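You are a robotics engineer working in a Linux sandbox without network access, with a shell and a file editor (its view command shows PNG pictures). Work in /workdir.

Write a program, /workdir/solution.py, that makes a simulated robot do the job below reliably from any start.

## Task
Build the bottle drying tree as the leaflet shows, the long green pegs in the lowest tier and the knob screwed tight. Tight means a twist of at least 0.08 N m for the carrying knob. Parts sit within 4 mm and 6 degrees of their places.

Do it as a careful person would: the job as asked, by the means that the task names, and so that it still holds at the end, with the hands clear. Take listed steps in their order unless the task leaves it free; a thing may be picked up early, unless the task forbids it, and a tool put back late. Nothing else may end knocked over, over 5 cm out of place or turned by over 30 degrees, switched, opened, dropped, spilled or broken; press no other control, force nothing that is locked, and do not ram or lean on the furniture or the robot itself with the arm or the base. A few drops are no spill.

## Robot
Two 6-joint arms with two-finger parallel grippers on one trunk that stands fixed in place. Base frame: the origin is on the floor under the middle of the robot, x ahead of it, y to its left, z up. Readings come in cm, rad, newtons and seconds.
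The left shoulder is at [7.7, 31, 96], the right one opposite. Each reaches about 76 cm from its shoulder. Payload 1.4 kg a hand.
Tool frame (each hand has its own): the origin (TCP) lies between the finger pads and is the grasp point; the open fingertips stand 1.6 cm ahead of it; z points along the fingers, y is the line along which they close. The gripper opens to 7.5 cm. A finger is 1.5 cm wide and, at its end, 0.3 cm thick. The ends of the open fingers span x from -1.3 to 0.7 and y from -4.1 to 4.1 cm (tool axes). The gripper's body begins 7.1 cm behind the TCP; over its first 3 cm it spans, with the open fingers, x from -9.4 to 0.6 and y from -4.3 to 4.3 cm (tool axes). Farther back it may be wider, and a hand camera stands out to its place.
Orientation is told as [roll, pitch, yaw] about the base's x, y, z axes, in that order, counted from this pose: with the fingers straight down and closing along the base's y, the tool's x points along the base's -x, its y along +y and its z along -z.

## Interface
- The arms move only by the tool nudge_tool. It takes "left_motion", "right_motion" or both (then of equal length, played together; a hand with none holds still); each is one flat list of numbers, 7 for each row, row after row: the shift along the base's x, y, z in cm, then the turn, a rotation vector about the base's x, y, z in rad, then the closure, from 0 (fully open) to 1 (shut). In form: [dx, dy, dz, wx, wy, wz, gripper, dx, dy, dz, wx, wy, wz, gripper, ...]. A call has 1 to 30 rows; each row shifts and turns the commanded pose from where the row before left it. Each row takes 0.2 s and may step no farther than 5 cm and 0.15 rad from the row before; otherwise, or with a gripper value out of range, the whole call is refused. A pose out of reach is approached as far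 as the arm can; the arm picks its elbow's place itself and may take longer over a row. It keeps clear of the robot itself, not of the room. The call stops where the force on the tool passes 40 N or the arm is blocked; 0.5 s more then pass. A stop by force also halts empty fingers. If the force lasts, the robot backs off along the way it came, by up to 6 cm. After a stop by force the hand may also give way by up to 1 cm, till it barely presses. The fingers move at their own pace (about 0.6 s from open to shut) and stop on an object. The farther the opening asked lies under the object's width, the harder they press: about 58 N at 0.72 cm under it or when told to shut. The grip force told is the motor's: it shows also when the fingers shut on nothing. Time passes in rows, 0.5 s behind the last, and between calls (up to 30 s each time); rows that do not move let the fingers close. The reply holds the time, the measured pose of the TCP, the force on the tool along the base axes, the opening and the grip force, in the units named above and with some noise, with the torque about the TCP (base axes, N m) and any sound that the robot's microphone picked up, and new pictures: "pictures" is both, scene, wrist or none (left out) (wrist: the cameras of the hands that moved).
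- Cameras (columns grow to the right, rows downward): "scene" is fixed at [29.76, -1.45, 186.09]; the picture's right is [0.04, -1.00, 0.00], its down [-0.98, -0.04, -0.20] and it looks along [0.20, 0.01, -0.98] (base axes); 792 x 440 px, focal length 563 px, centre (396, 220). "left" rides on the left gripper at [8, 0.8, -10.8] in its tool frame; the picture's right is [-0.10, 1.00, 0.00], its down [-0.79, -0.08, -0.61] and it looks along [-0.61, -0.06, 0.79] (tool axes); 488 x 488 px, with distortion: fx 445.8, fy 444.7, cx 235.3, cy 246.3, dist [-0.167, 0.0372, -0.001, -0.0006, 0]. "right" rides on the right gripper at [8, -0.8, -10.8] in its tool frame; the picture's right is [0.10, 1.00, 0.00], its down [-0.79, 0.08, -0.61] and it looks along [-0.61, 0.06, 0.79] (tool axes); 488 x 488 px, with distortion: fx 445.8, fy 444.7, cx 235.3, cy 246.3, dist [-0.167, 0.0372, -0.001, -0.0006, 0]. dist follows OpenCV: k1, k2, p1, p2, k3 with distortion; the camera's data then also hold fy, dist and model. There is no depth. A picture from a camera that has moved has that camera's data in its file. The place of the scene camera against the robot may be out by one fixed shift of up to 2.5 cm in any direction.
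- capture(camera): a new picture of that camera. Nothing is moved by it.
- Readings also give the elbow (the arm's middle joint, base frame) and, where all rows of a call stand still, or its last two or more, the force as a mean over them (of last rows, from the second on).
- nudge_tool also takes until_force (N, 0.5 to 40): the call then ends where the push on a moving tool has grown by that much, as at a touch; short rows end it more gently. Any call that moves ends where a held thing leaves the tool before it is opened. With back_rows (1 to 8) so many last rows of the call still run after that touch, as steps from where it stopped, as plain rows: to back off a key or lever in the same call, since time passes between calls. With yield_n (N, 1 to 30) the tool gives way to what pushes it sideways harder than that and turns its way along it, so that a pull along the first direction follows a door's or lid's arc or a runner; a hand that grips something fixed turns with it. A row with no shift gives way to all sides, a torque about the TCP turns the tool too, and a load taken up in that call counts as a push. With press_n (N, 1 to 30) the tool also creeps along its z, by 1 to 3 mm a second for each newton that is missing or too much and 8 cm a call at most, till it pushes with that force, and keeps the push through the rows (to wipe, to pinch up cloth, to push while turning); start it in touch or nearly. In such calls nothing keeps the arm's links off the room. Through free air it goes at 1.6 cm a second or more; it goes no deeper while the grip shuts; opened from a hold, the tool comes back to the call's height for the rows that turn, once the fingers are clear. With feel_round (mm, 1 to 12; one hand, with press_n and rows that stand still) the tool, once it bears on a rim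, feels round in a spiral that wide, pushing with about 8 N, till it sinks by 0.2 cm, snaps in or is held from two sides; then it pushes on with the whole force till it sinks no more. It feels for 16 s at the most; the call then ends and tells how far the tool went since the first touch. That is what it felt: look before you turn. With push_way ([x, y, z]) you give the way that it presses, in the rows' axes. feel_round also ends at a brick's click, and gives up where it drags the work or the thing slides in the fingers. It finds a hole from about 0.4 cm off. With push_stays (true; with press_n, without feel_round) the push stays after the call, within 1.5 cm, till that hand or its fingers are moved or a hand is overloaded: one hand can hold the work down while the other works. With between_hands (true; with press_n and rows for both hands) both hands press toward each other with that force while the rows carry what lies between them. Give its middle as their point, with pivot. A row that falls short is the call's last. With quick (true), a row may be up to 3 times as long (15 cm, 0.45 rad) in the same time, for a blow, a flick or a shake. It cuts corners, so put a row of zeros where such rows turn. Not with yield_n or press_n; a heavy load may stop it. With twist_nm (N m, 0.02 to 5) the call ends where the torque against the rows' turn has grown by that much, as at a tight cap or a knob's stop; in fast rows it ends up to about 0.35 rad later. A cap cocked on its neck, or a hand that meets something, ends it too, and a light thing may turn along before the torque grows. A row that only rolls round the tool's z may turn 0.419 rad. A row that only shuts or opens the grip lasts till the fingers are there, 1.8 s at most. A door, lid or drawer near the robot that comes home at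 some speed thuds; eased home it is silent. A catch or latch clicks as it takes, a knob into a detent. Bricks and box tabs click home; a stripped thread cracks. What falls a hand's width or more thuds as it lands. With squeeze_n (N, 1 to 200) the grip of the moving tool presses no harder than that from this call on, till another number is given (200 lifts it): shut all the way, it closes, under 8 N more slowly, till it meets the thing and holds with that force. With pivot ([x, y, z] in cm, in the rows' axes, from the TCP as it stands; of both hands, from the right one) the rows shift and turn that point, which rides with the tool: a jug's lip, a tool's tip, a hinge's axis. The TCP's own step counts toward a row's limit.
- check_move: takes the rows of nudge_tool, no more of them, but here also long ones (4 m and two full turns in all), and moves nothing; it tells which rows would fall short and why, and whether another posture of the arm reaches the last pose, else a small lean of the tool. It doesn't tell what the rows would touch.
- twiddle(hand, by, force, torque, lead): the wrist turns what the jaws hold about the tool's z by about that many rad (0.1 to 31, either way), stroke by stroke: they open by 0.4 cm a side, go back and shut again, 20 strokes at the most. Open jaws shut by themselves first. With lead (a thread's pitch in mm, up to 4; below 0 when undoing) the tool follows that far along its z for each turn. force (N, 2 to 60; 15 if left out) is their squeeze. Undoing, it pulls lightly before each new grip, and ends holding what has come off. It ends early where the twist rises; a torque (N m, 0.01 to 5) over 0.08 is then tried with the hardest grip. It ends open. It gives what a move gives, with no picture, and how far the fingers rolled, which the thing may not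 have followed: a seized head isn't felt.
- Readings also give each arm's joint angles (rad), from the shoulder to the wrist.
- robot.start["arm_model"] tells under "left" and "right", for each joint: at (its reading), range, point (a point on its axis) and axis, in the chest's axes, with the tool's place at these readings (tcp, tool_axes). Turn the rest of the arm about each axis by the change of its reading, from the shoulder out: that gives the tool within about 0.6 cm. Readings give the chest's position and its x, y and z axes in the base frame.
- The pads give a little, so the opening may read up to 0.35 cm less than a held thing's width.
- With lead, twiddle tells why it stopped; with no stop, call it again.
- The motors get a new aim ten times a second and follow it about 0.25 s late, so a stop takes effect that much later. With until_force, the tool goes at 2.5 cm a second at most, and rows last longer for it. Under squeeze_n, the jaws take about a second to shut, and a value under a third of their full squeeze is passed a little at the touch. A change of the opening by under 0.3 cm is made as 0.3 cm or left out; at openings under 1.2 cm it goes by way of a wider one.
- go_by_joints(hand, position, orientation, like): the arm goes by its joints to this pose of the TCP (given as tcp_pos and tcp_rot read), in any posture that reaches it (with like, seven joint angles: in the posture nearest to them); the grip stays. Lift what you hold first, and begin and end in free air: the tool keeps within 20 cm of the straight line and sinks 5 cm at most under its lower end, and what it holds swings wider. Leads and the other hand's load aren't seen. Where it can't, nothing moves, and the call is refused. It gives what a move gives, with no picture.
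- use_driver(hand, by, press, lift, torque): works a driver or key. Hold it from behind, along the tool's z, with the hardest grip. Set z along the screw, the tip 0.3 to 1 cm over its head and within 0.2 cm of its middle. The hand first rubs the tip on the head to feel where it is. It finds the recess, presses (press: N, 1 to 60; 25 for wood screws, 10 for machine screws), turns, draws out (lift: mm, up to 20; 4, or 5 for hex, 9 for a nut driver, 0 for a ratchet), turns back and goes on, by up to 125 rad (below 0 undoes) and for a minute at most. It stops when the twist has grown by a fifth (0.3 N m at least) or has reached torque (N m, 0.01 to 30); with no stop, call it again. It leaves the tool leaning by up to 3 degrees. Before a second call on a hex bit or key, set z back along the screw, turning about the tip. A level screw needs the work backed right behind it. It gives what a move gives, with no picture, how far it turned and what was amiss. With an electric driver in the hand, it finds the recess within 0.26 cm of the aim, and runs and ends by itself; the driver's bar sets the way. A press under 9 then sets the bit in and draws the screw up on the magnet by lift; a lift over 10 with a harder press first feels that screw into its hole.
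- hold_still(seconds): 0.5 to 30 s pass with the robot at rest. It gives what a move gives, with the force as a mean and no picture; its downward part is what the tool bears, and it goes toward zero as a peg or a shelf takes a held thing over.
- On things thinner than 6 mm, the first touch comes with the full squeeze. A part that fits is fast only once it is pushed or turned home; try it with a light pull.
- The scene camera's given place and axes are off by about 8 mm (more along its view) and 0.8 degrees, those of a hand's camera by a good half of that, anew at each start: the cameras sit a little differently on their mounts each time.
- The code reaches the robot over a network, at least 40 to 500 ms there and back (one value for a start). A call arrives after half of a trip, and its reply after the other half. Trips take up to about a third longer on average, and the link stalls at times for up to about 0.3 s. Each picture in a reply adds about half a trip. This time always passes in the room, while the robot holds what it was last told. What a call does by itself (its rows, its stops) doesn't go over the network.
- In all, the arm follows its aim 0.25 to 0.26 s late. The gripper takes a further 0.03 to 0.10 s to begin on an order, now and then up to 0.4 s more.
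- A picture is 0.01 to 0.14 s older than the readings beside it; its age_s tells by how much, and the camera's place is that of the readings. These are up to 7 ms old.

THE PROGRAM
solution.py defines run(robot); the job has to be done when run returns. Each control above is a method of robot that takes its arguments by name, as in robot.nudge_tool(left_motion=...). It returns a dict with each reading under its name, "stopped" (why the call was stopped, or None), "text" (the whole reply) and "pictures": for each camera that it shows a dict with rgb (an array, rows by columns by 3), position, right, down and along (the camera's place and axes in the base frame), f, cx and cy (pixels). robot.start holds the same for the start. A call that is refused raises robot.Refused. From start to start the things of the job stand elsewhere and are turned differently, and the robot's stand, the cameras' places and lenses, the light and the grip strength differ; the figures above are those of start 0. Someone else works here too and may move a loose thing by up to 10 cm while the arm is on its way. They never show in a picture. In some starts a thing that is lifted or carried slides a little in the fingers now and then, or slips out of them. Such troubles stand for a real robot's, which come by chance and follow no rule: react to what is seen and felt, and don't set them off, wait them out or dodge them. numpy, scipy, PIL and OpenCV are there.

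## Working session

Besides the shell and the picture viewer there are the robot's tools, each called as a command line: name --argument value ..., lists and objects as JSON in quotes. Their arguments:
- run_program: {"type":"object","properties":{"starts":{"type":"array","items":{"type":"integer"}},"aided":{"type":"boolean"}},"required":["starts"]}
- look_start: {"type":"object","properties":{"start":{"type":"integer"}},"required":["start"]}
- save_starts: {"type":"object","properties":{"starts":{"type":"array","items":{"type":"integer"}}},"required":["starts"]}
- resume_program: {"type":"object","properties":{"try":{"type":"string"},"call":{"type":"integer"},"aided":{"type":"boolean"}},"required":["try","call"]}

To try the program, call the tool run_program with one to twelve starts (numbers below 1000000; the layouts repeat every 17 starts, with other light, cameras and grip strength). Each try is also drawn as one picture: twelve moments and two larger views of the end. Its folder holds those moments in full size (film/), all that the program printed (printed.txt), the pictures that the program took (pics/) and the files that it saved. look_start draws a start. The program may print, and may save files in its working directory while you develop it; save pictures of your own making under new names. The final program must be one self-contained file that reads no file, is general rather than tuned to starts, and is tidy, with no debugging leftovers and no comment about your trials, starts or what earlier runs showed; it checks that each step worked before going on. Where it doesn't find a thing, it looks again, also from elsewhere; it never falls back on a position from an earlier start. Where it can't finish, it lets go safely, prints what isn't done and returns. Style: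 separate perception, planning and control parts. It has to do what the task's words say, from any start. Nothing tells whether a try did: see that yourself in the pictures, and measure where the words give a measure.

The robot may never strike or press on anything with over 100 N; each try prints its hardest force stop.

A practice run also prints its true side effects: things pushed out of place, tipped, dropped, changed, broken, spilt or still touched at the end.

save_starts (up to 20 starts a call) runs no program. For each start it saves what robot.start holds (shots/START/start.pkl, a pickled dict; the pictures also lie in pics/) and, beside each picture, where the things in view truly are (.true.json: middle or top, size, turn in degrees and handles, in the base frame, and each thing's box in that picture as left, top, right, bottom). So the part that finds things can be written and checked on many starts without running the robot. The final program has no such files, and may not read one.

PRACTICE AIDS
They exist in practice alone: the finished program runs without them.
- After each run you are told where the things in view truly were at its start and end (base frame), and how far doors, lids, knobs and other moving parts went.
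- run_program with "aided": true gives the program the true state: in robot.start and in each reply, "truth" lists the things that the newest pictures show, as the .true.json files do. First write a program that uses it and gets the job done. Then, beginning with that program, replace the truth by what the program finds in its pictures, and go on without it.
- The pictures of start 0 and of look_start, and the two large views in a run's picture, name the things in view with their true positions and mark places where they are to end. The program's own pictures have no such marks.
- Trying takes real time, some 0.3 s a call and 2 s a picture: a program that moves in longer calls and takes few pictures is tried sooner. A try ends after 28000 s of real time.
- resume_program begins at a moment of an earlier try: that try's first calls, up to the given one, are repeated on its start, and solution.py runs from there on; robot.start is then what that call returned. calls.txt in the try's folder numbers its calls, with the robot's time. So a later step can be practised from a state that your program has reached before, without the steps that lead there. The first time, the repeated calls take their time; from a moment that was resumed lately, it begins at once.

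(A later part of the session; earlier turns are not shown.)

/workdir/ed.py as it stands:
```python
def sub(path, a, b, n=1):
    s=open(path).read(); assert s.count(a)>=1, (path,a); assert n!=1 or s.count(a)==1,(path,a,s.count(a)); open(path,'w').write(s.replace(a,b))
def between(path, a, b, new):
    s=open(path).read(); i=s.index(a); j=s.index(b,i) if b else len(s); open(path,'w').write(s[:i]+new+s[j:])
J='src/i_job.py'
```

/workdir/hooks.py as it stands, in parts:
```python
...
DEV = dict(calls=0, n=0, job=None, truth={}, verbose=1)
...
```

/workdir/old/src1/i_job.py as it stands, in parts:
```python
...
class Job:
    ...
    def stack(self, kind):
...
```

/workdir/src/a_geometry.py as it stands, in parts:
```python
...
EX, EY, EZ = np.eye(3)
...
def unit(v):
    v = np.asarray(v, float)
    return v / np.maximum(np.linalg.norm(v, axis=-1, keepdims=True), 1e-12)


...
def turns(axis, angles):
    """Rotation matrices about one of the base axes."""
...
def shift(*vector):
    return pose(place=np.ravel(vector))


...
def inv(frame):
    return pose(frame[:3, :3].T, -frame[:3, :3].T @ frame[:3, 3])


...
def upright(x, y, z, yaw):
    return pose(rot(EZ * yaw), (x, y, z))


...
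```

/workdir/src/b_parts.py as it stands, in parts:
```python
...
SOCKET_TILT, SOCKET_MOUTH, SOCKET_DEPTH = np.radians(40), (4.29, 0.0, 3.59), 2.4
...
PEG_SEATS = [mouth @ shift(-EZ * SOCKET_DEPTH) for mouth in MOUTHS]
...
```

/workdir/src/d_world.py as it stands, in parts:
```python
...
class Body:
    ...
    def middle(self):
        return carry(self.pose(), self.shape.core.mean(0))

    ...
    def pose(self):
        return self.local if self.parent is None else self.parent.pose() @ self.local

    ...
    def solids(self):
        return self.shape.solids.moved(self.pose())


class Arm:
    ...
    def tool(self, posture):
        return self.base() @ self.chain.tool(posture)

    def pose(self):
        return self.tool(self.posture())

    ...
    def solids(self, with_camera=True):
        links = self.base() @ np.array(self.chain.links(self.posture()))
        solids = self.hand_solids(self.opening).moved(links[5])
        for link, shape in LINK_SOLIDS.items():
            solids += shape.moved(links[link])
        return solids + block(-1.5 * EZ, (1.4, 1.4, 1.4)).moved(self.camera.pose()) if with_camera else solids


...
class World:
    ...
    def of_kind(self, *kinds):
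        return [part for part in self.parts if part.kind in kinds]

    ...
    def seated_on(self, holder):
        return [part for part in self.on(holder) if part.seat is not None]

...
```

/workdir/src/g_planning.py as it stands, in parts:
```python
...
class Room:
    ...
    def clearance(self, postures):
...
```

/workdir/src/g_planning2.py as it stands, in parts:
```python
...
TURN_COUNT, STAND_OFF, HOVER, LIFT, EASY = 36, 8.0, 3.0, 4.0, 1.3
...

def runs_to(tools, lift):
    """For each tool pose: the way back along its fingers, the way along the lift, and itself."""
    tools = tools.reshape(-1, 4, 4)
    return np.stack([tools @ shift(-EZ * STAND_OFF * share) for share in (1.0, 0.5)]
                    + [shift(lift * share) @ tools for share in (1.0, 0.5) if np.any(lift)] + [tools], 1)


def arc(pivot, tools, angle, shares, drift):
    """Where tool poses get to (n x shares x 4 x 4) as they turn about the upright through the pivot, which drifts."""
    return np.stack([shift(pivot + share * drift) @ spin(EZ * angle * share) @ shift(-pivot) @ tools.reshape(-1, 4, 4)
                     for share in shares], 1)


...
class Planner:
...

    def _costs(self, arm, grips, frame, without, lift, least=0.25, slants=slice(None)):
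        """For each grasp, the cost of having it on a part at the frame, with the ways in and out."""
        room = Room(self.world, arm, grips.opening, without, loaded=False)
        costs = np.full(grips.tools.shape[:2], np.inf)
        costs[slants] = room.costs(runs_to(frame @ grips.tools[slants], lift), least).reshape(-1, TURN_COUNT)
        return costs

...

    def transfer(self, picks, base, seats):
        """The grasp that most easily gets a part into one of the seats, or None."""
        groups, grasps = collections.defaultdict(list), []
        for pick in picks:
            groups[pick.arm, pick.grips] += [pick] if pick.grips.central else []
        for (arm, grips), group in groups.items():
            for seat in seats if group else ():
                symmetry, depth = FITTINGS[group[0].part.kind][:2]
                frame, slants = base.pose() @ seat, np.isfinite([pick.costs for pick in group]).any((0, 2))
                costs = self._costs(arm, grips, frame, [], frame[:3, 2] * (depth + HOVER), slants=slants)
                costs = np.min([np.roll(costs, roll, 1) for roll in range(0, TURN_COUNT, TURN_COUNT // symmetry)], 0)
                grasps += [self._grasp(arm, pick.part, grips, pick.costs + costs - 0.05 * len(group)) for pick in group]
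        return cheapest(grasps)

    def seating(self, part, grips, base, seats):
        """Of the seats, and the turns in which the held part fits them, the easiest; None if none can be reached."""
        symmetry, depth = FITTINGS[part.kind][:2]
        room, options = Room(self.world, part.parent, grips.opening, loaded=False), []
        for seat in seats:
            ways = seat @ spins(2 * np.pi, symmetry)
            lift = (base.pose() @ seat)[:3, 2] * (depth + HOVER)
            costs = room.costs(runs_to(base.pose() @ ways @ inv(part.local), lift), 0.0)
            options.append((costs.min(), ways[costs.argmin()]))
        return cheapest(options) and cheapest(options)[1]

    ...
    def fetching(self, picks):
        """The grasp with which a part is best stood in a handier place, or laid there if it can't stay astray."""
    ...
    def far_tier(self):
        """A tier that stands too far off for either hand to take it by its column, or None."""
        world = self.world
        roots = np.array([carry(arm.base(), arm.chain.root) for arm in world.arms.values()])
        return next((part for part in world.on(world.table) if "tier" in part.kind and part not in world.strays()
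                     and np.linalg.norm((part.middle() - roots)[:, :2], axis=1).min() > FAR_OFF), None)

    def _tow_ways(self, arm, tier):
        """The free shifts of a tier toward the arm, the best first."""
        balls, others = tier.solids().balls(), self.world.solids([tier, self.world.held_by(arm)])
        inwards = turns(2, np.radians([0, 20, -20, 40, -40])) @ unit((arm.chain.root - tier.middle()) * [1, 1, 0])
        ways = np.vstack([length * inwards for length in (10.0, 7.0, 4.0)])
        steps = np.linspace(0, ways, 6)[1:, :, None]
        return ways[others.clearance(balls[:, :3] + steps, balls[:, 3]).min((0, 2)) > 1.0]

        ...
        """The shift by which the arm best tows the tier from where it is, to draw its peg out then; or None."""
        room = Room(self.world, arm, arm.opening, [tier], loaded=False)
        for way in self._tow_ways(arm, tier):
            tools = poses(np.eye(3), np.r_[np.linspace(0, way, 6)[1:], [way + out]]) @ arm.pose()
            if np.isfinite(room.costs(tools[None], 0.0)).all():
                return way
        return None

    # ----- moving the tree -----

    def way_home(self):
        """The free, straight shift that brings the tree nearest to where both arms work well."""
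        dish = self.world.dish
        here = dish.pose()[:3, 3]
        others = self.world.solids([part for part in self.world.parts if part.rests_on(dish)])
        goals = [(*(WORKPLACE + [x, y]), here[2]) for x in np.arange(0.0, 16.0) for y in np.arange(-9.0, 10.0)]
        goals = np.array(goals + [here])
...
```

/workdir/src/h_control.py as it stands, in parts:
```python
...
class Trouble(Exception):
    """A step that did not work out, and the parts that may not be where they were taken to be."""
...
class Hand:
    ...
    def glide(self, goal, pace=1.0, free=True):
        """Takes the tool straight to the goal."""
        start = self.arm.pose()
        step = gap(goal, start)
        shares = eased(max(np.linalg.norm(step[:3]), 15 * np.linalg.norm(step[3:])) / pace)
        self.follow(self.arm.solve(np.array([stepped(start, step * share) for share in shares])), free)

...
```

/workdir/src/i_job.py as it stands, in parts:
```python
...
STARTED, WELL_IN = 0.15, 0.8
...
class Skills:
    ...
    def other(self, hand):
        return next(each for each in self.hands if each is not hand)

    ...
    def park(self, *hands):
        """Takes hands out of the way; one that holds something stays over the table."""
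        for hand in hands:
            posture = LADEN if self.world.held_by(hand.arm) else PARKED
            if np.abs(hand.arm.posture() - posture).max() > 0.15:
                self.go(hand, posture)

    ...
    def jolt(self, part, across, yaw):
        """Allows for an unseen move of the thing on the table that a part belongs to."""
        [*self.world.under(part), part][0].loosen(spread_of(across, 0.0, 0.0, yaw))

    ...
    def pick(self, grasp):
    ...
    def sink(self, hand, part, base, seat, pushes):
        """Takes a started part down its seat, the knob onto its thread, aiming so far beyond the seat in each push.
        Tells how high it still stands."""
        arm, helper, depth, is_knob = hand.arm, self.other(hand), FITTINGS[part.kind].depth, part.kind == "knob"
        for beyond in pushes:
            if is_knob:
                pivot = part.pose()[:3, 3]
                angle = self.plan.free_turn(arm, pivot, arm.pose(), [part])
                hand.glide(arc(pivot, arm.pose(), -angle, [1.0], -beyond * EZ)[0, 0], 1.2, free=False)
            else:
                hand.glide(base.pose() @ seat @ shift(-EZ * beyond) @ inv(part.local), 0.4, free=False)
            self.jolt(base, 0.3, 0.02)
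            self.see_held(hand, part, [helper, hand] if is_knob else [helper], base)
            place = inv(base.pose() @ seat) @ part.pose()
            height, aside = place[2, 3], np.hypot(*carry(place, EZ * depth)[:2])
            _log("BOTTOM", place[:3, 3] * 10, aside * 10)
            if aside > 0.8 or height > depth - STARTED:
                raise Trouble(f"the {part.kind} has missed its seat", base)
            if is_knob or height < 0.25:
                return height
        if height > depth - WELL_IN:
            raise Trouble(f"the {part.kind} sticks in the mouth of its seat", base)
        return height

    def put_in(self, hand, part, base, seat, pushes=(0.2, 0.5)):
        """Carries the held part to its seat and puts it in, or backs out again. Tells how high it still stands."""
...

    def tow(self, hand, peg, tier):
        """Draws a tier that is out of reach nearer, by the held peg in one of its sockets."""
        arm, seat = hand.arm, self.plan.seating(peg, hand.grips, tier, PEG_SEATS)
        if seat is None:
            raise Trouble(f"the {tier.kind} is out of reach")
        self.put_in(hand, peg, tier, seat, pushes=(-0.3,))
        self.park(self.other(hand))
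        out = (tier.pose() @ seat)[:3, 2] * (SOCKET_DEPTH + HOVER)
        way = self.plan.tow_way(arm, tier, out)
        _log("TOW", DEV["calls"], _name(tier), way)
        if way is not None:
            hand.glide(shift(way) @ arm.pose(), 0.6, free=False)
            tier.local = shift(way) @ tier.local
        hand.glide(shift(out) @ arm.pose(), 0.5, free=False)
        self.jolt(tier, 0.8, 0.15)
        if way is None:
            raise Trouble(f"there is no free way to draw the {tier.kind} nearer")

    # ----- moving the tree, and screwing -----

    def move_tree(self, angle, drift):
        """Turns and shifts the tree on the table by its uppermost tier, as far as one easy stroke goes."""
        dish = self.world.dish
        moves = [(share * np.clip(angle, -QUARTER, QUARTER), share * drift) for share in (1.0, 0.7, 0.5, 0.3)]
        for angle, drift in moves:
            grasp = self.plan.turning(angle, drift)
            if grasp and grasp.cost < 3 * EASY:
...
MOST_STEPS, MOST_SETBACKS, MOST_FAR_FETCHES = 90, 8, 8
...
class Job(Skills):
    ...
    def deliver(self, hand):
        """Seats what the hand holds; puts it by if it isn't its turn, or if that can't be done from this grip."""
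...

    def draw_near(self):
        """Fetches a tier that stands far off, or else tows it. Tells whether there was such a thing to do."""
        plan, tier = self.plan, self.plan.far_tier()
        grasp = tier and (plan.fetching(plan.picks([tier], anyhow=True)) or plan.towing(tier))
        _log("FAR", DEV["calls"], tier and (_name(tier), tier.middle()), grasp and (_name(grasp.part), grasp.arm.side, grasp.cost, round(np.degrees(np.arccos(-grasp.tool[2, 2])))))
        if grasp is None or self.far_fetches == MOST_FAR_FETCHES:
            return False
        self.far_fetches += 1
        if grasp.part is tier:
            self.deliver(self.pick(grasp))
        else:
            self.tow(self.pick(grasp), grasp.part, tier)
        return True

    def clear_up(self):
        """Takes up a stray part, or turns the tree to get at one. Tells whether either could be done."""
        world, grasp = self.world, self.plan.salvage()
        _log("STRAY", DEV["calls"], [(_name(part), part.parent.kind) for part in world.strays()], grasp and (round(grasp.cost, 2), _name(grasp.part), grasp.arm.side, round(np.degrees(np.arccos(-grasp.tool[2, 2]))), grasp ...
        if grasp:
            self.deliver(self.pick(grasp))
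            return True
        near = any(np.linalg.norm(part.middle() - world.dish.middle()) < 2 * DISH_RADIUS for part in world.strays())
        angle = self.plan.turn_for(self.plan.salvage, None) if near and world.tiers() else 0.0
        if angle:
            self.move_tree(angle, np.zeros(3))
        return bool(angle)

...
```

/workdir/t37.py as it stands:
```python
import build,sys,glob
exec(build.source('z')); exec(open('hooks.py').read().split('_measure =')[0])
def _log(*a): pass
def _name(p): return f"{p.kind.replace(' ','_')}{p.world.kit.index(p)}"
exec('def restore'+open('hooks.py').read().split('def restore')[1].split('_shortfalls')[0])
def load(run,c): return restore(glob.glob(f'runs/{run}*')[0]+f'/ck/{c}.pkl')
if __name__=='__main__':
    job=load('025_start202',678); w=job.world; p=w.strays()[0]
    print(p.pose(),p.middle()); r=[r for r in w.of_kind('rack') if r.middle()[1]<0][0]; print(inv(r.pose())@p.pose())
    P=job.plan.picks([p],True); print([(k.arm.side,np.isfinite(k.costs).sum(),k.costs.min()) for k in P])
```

```bash
cd /workdir && python3 - <<'E'
from ed import *
G='src/g_planning2.py'
between(G,'def runs_to(tools, lift):','def arc(','''def runs_to(tools, lift, drag=0.0):
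    """For each tool pose: the ways back along its fingers, along the lift, along a drag before the lift; and itself."""
    tools = tools.reshape(-1, 4, 4)
    ways = [lift, lift / 2] if np.any(lift) else []
    ways += [drag + lift, drag, 2 * drag / 3, drag / 3] if np.any(drag) else []
    return np.stack([tools @ shift(-EZ * STAND_OFF * share) for share in (1.0, 0.5)]
                    + [shift(way) @ tools for way in ways] + [tools], 1)


''')
sub(G,'''    def _costs(self, arm, grips, frame, without, lift, least=0.25, slants=slice(None)):''','''    def _costs(self, arm, grips, frame, without, lift, least=0.25, slants=slice(None), drag=0.0):''')
sub(G,'''runs_to(frame @ grips.tools[slants], lift), least)''','''runs_to(frame @ grips.tools[slants], lift, drag), least)''')
sub(G,'''    def transfer(self, picks, base, seats):
        """The grasp that most easily gets a part into one of the seats, or None."""''','''    def transfer(self, picks, base, seats, drag=0.0):
        """The grasp that most easily gets a part into one of the seats, and then drags the base along; or None."""''')
sub(G,'''frame[:3, 2] * (depth + HOVER), slants=slants)''','''frame[:3, 2] * (depth + HOVER), slants=slants, drag=drag)''')
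sub(G,'''    def seating(self, part, grips, base, seats):''','''    def seating(self, part, grips, base, seats, drag=0.0):''')
sub(G,'''@ inv(part.local), lift), 0.0)''','''@ inv(part.local), lift, drag), 0.0)''')
between(G,'''    def _tow_ways(self, arm, tier):''','''    # ----- moving the tree -----''','''    def _drags(self, tier):
        """The free shifts of a tier toward the nearer shoulder, the best first."""
        balls, others = tier.solids().balls(), self.world.solids([tier])
        inward = min((arm.chain.root - tier.middle() for arm in self.world.arms.values()), key=np.linalg.norm)
        inwards = turns(2, np.radians([0, 20, -20, 40, -40])) @ unit(inward * [1, 1, 0])
        drags = np.vstack([length * inwards for length in (10.0, 7.0, 4.0)])
        steps = np.linspace(0, drags, 6)[1:, :, None]
        return drags[others.clearance(balls[:, :3] + steps, balls[:, 3]).min((0, 2)) > 1.0]

    def towing(self, tier):
        """How a tier is best towed by a peg from the racks, held into a socket: the grasp and the drag; or None."""
        pegs = [peg for rack in self.world.of_kind("rack") for peg in self.world.seated_on(rack)]
        picks = self.picks(pegs) + self.picks(pegs, anyhow=True)
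        for drag in self._drags(tier) if self.transfer(picks, tier, PEG_SEATS) else ():
            grasp = self.transfer(picks, tier, PEG_SEATS, drag)
            if grasp:
                return grasp, drag
        return None

''')
between(J,'''    def tow(self, hand, peg, tier):''','''    # ----- moving the tree, and screwing''','''    def tow(self, tier, grasp, drag):
        """Drags a tier that is out of reach nearer, by a peg held into one of its sockets. The peg stays in hand."""
        hand, arm, peg = self.pick(grasp), grasp.arm, grasp.part
        seat = self.plan.seating(peg, grasp.grips, tier, PEG_SEATS, drag)
        if seat is None:
            raise Trouble(f"the {tier.kind} is out of reach")
        self.put_in(hand, peg, tier, seat, pushes=(-0.3,))
        self.park(self.other(hand))
        _log("TOW", DEV["calls"], _name(tier), drag)
        hand.glide(shift(drag) @ arm.pose(), 0.6, free=False)
        tier.local = shift(drag) @ tier.local
        self.jolt(tier, 0.8, 0.15)
        hand.glide(shift((tier.pose() @ seat)[:3, 2] * (SOCKET_DEPTH + HOVER)) @ arm.pose(), 0.5, free=False)

''')
between(J,'''    def draw_near(self):''','''    def clear_up(self):''','''    def draw_near(self):
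        """Fetches a tier that stands far off, or else tows it. Tells whether there was such a thing to do."""
        tier = self.plan.far_tier()
        if tier is None or self.far_fetches >= MOST_FAR_FETCHES:
            return False
        grasp = self.plan.fetching(self.plan.picks([tier], anyhow=True))
        towing = None if grasp else self.plan.towing(tier)
        _log("FAR", DEV["calls"], _name(tier), tier.middle(), [(_name(g.part), g.arm.side, round(g.cost, 2), round(np.degrees(np.arccos(-g.tool[2, 2])))) for g in (grasp, towing and towing[0]) if g])
        self.far_fetches += bool(grasp or towing)
        if grasp:
            self.deliver(self.pick(grasp))
        elif towing:
            self.tow(tier, *towing)
        return bool(grasp or towing)

''')
sub(J,'''        if height > depth - WELL_IN:''','''        if height > depth - WELL_IN or aside > 0.4:''')
E
cat > t51.py <<'E'
from t37 import *
import os,time
job=load('034_start1011',88)
w=job.world; plan=job.plan
tier=[p for p in w.of_kind('top tier')][0]
for (x,y) in ((80,32),(82,33),(85,32),(88,32),(90,32),(82,50),(80,0),(84,0),(82,-15),(84,-36),(88,-36),(91,-36),(86,-50),(82,-43)):
  out=[]
  for yaw in (0.0,0.4,0.78):
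    tier.local=upright(x,y,0,yaw); t=time.time()
    f=plan.fetching(plan.picks([tier],True)); T=plan.towing(tier); seat=None
    if T:
        g,drag=T; arm=g.arm; peg=g.part; saved=(peg.parent,peg.local,peg.seat)
        peg.parent,peg.local,peg.seat=arm,inv(g.tool),None
        seat=plan.seating(peg,g.grips,tier,PEG_SEATS,drag)
        peg.parent,peg.local,peg.seat=saved
    out.append(f"{'F' if f else '-'} {T and (g.part.kind[0],g.arm.side[0],round(float(g.cost),1),round(np.degrees(np.arccos(-g.tool[2,2]))),drag[:2].round().tolist(),seat is not None)} {time.time()-t:.0f}s")
  print((x,y),' | '.join(out))
E
python3 t51.py; cat src/*.py | grep -v "_log(" | awk 'length>120'
```

```text
(80, 32) - ('w', 'l', 0.2, 20, [-10.0, -0.0], True) 3s | F ('g', 'l', 0.4, 20, [-10.0, -0.0], True) 3s | - ('g', 'l', 0.5, 40, [-10.0, -0.0], True) 3s
(82, 33) - ('g', 'l', 0.2, 30, [-10.0, -0.0], True) 3s | - ('g', 'l', 0.3, 30, [-10.0, -0.0], True) 3s | - ('g', 'l', 0.8, 50, [-10.0, -0.0], True) 3s
(85, 32) - ('g', 'l', 0.3, 30, [-10.0, -0.0], True) 3s | - ('g', 'l', 0.5, 40, [-10.0, -0.0], True) 3s | - ('g', 'l', 1.8, 60, [-10.0, -0.0], True) 3s
(88, 32) - ('g', 'l', 0.9, 40, [-10.0, -0.0], True) 3s | - ('g', 'l', 1.8, 50, [-10.0, -0.0], True) 3s | - None 3s
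(90, 32) - None 3s | - None 3s | - None 3s
(82, 50) - ('g', 'l', 0.3, 30, [-10.0, -3.0], True) 3s | - ('g', 'l', 0.2, 30, [-10.0, -3.0], True) 3s | - ('g', 'l', 0.5, 40, [-10.0, -3.0], True) 3s
(80, 0) - None 3s | - None 3s | - None 3s
(84, 0) - None 3s | - None 4s | - None 4s
(82, -15) - ('g', 'r', 0.2, 20, [-9.0, -5.0], True) 3s | - ('g', 'r', 0.3, 30, [-6.0, -8.0], True) 3s | - ('g', 'r', 0.3, 30, [-6.0, -8.0], True) 4s
(84, -36) - ('g', 'r', 0.3, 20, [-10.0, 1.0], True) 3s | - ('w', 'r', 0.5, 40, [-10.0, 1.0], True) 3s | - ('w', 'r', 0.7, 50, [-10.0, 1.0], True) 3s
(88, -36) - ('g', 'r', 0.6, 40, [-10.0, 1.0], True) 3s | - ('g', 'r', 0.6, 40, [-10.0, 1.0], True) 3s | - ('g', 'r', 2.2, 60, [-10.0, 1.0], True) 3s
(91, -36) - ('g', 'r', 1.6, 40, [-10.0, 1.0], True) 3s | - ('g', 'r', 4.0, 50, [-10.0, 1.0], True) 3s | - None 3s
(86, -50) - ('g', 'r', 0.6, 40, [-10.0, 2.0], True) 3s | - ('g', 'r', 2.3, 50, [-10.0, 2.0], True) 3s | - ('g', 'r', 1.1, 50, [-10.0, 2.0], True) 3s
(82, -43) - ('g', 'r', 0.2, 20, [-10.0, 2.0], True) 3s | - ('g', 'r', 0.3, 30, [-10.0, 2.0], True) 3s | - ('w', 'r', 0.3, 40, [-10.0, 2.0], True) 3s
```

```bash
cd /workdir && ls && cat build.py && cat x9.py && wc -l src/*.py
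```

```text
__pycache__
build.py
cal.pkl
dev.py
dry
dry.py
ed.py
ends.py
handviews.pkl
hooks.py
kin.py
layouts.pkl
mont.py
old
ov.py
pics
rewrap.py
runs
shots
solution.py
src
start0
summ.py
t0.py
t1.py
t10.py
t11.py
t12.py
t13.py
t14.py
t15.py
t16.py
t17.py
t2.py
t20.py
t21.py
t22.py
t23.py
t24.py
t3.py
t30.py
t31.py
t32.py
t33.py
t34.py
t35.py
t36.py
t37.py
t38.py
t39.py
t4.py
t40.py
t41.py
t42.py
t43.py
t44.py
t45.py
t46.py
t47.py
t48.py
t49.py
t5.py
t50.py
t51.py
t6.py
t7.py
t8.py
t9.py
v
vis.py
where.py
x1.py
x2.py
x3.py
x4.py
x5.py
x6.py
x7.py
x8.py
x9.py
import glob,sys,re
def source(upto='z'):
    return ''.join(open(f).read() for f in sorted(glob.glob('/workdir/src/*.py')) if f.split('/')[-1][0]<=upto)
def clean(s):
    return ''.join(l for l in s.splitlines(True) if not re.match(r'\s*(_log|_lead|checkpoint)\(', l))
if __name__=='__main__':
    s=source()
    if len(sys.argv)>1: s+='\n\n'+''.join(open('/workdir/'+f).read()+'\n' for f in sys.argv[1:])
    else: s=clean(s)
    compile(s,'solution.py','exec')
    open('/workdir/solution.py','w').write(s); print(len(s.splitlines()),'lines')
FAR_OFF = 66.0
_fetching = Planner.fetching
Planner.fetching = lambda self, picks: None if picks and picks[0].part is self.far_tier() else _fetching(self, picks)
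_ways = Planner._tow_ways
def outward(self, arm, tier):
    out = -unit((arm.chain.root - tier.middle()) * [1, 1, 0])
    return np.array([l * out for l in (12, 10, 8, 6, 4, 2) if (tier.middle() + l * out)[0] < 87] + [0.5 * out])
def run(robot):
    job = Job(Counted(robot)); trouble = None; pushed = False
    for _ in range(30):
        try:
            if trouble: job.recover(trouble)
            held = any(job.world.held_by(a) for a in job.world.arms.values())
            if job.far_fetches and not held and not job.plan.far_tier() and not job.world.strays() and not job.world.lost(): break
            if not job.calibrated: job.take_stock()
            if job.plan.far_tier() is None and not job.far_fetches: break
            Planner._tow_ways = outward if job.far_fetches == 0 else _ways
            job.step(); trouble, job.plan.setbacks = None, 0; checkpoint(job, 'step')
        except Trouble as setback:
            print('Setback:', setback); _log('TROUBLE', DEV['calls'], setback)
            trouble, job.plan.setbacks = setback, job.plan.setbacks + 1; checkpoint(job, 'trouble')
        if job.plan.setbacks > 3 or len(job.world.tree()) > 3: break
    job.let_go(); report(job)
   141 src/a_geometry.py
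   250 src/b_parts.py
   106 src/c_arm.py
   291 src/d_world.py
   376 src/e_vision.py
   193 src/f_stock.py
   137 src/g_planning.py
   311 src/g_planning2.py
   176 src/h_control.py
   587 src/i_job.py
  2568 total
```

```bash
cd /workdir && diff -r old/src8 src
```

```text
diff -r old/src8/g_planning.py src/g_planning.py
133c133
<     postures, costs, eyes = viewpoints(world, arm, marks, (23.0, 28.0, 34.0, 42.0), (10, 20, 30, 40, 50, 65),
---
>     postures, costs, eyes = viewpoints(world, arm, marks, (23.0, 28.0, 34.0, 42.0, 54.0), (10, 20, 30, 40, 50, 65),
diff -r old/src8/g_planning2.py src/g_planning2.py
8c8
< WORKPLACE, LONGEST_STROKE = np.array([49.0, 0.0]), np.radians(75)
---
> WORKPLACE, FAR_OFF, LONGEST_STROKE = np.array([49.0, 0.0]), 74.0, np.radians(75)
62,63c62,63
< def runs_to(tools, lift):
<     """For each tool pose: the way back along its fingers, the way along the lift, and itself."""
---
> def runs_to(tools, lift, drag=0.0):
>     """For each tool pose: the ways back along its fingers, along the lift, along a drag before the lift; and itself."""
64a65,66
>     ways = [lift, lift / 2] if np.any(lift) else []
>     ways += [drag + lift, drag, 2 * drag / 3, drag / 3] if np.any(drag) else []
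66c68
<                     + [shift(lift * share) @ tools for share in (1.0, 0.5) if np.any(lift)] + [tools], 1)
---
>                     + [shift(way) @ tools for way in ways] + [tools], 1)
100c102
<     def _costs(self, arm, grips, frame, without, lift, least=0.25, slants=slice(None)):
---
>     def _costs(self, arm, grips, frame, without, lift, least=0.25, slants=slice(None), drag=0.0):
104c106
<         costs[slants] = room.costs(runs_to(frame @ grips.tools[slants], lift), least).reshape(-1, TURN_COUNT)
---
>         costs[slants] = room.costs(runs_to(frame @ grips.tools[slants], lift, drag), least).reshape(-1, TURN_COUNT)
122,123c124,125
<     def transfer(self, picks, base, seats):
<         """The grasp that most easily gets a part into one of the seats, or None."""
---
>     def transfer(self, picks, base, seats, drag=0.0):
>         """The grasp that most easily gets a part into one of the seats, and then drags the base along; or None."""
131c133
<                 costs = self._costs(arm, grips, frame, [], frame[:3, 2] * (depth + HOVER), slants=slants)
---
>                 costs = self._costs(arm, grips, frame, [], frame[:3, 2] * (depth + HOVER), slants=slants, drag=drag)
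136c138
<     def seating(self, part, grips, base, seats):
---
>     def seating(self, part, grips, base, seats, drag=0.0):
143c145
<             costs = room.costs(runs_to(base.pose() @ ways @ inv(part.local), lift), 0.0)
---
>             costs = room.costs(runs_to(base.pose() @ ways @ inv(part.local), lift, drag), 0.0)
210a213,238
> 
>     def far_tier(self):
>         """A tier that stands too far off for either hand to take it by its column, or None."""
>         world = self.world
>         roots = np.array([carry(arm.base(), arm.chain.root) for arm in world.arms.values()])
>         return next((part for part in world.on(world.table) if "tier" in part.kind and part not in world.strays()
>                      and np.linalg.norm((part.middle() - roots)[:, :2], axis=1).min() > FAR_OFF), None)
> 
>     def _drags(self, tier):
>         """The free shifts of a tier toward the nearer shoulder, the best first."""
>         balls, others = tier.solids().balls(), self.world.solids([tier])
>         inward = min((arm.chain.root - tier.middle() for arm in self.world.arms.values()), key=np.linalg.norm)
>         inwards = turns(2, np.radians([0, 20, -20, 40, -40])) @ unit(inward * [1, 1, 0])
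>         drags = np.vstack([length * inwards for length in (10.0, 7.0, 4.0)])
>         steps = np.linspace(0, drags, 6)[1:, :, None]
>         return drags[others.clearance(balls[:, :3] + steps, balls[:, 3]).min((0, 2)) > 1.0]
> 
>     def towing(self, tier):
>         """How a tier is best towed by a peg from the racks, held into a socket: the grasp and the drag; or None."""
>         pegs = [peg for rack in self.world.of_kind("rack") for peg in self.world.seated_on(rack)]
>         picks = self.picks(pegs) + self.picks(pegs, anyhow=True)
>         for drag in self._drags(tier) if self.transfer(picks, tier, PEG_SEATS) else ():
>             grasp = self.transfer(picks, tier, PEG_SEATS, drag)
>             if grasp:
>                 return grasp, drag
>         return None
diff -r old/src8/i_job.py src/i_job.py
201,202c201,203
<     def sink(self, hand, part, base, seat):
<         """Takes a started part down its seat, the knob onto its thread. Tells how high it still stands."""
---
>     def sink(self, hand, part, base, seat, pushes):
>         """Takes a started part down its seat, the knob onto its thread, aiming so far beyond the seat in each push.
>         Tells how high it still stands."""
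204c205
<         for beyond in (0.2, 0.5):
---
>         for beyond in pushes:
220c221
<         if height > depth - WELL_IN:
---
>         if height > depth - WELL_IN or aside > 0.4:
224,226c225,227
<     def insert(self, hand, part, base, seat):
<         """Carries the held part to its seat, puts it in, and looks whether it sits there."""
<         helper, mouth = self.other(hand), seat @ shift(EZ * FITTINGS[part.kind].depth)
---
>     def put_in(self, hand, part, base, seat, pushes=(0.2, 0.5)):
>         """Carries the held part to its seat and puts it in, or backs out again. Tells how high it still stands."""
>         mouth = seat @ shift(EZ * FITTINGS[part.kind].depth)
231c232
<             height = self.sink(hand, part, base, seat)
---
>             return self.sink(hand, part, base, seat, pushes)
235a237,240
> 
>     def insert(self, hand, part, base, seat):
>         """Puts the held part into its seat, lets go, and looks whether it sits there."""
>         helper, height = self.other(hand), self.put_in(hand, part, base, seat)
247a253,266
>     def tow(self, tier, grasp, drag):
>         """Drags a tier that is out of reach nearer, by a peg held into one of its sockets. The peg stays in hand."""
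>         hand, arm, peg = self.pick(grasp), grasp.arm, grasp.part
>         seat = self.plan.seating(peg, grasp.grips, tier, PEG_SEATS, drag)
>         if seat is None:
>             raise Trouble(f"the {tier.kind} is out of reach")
>         self.put_in(hand, peg, tier, seat, pushes=(-0.3,))
>         self.park(self.other(hand))
>         _log("TOW", DEV["calls"], _name(tier), drag)
>         hand.glide(shift(drag) @ arm.pose(), 0.6, free=False)
>         tier.local = shift(drag) @ tier.local
>         self.jolt(tier, 0.8, 0.15)
>         hand.glide(shift((tier.pose() @ seat)[:3, 2] * (SOCKET_DEPTH + HOVER)) @ arm.pose(), 0.5, free=False)
> 
325c344
< MOST_STEPS, MOST_SETBACKS = 90, 8
---
> MOST_STEPS, MOST_SETBACKS, MOST_FAR_FETCHES = 90, 8, 8
335c354,355
<         self.calibrated, self.homings, self.tight, self.done = False, 0, False, False
---
>         self.calibrated, self.tight, self.done = False, False, False
>         self.homings, self.far_fetches = 0, 0
426a447,461
>     def draw_near(self):
>         """Fetches a tier that stands far off, or else tows it. Tells whether there was such a thing to do."""
>         tier = self.plan.far_tier()
>         if tier is None or self.far_fetches >= MOST_FAR_FETCHES:
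>             return False
>         grasp = self.plan.fetching(self.plan.picks([tier], anyhow=True))
>         towing = None if grasp else self.plan.towing(tier)
>         _log("FAR", DEV["calls"], _name(tier), tier.middle(), [(_name(g.part), g.arm.side, round(g.cost, 2), round(np.degrees(np.arccos(-g.tool[2, 2])))) for g in (grasp, towing and towing[0]) if g])
>         self.far_fetches += bool(grasp or towing)
>         if grasp:
>             self.deliver(self.pick(grasp))
>         elif towing:
>             self.tow(tier, *towing)
>         return bool(grasp or towing)
> 
482a518,519
>         elif self.draw_near():
>             return
```

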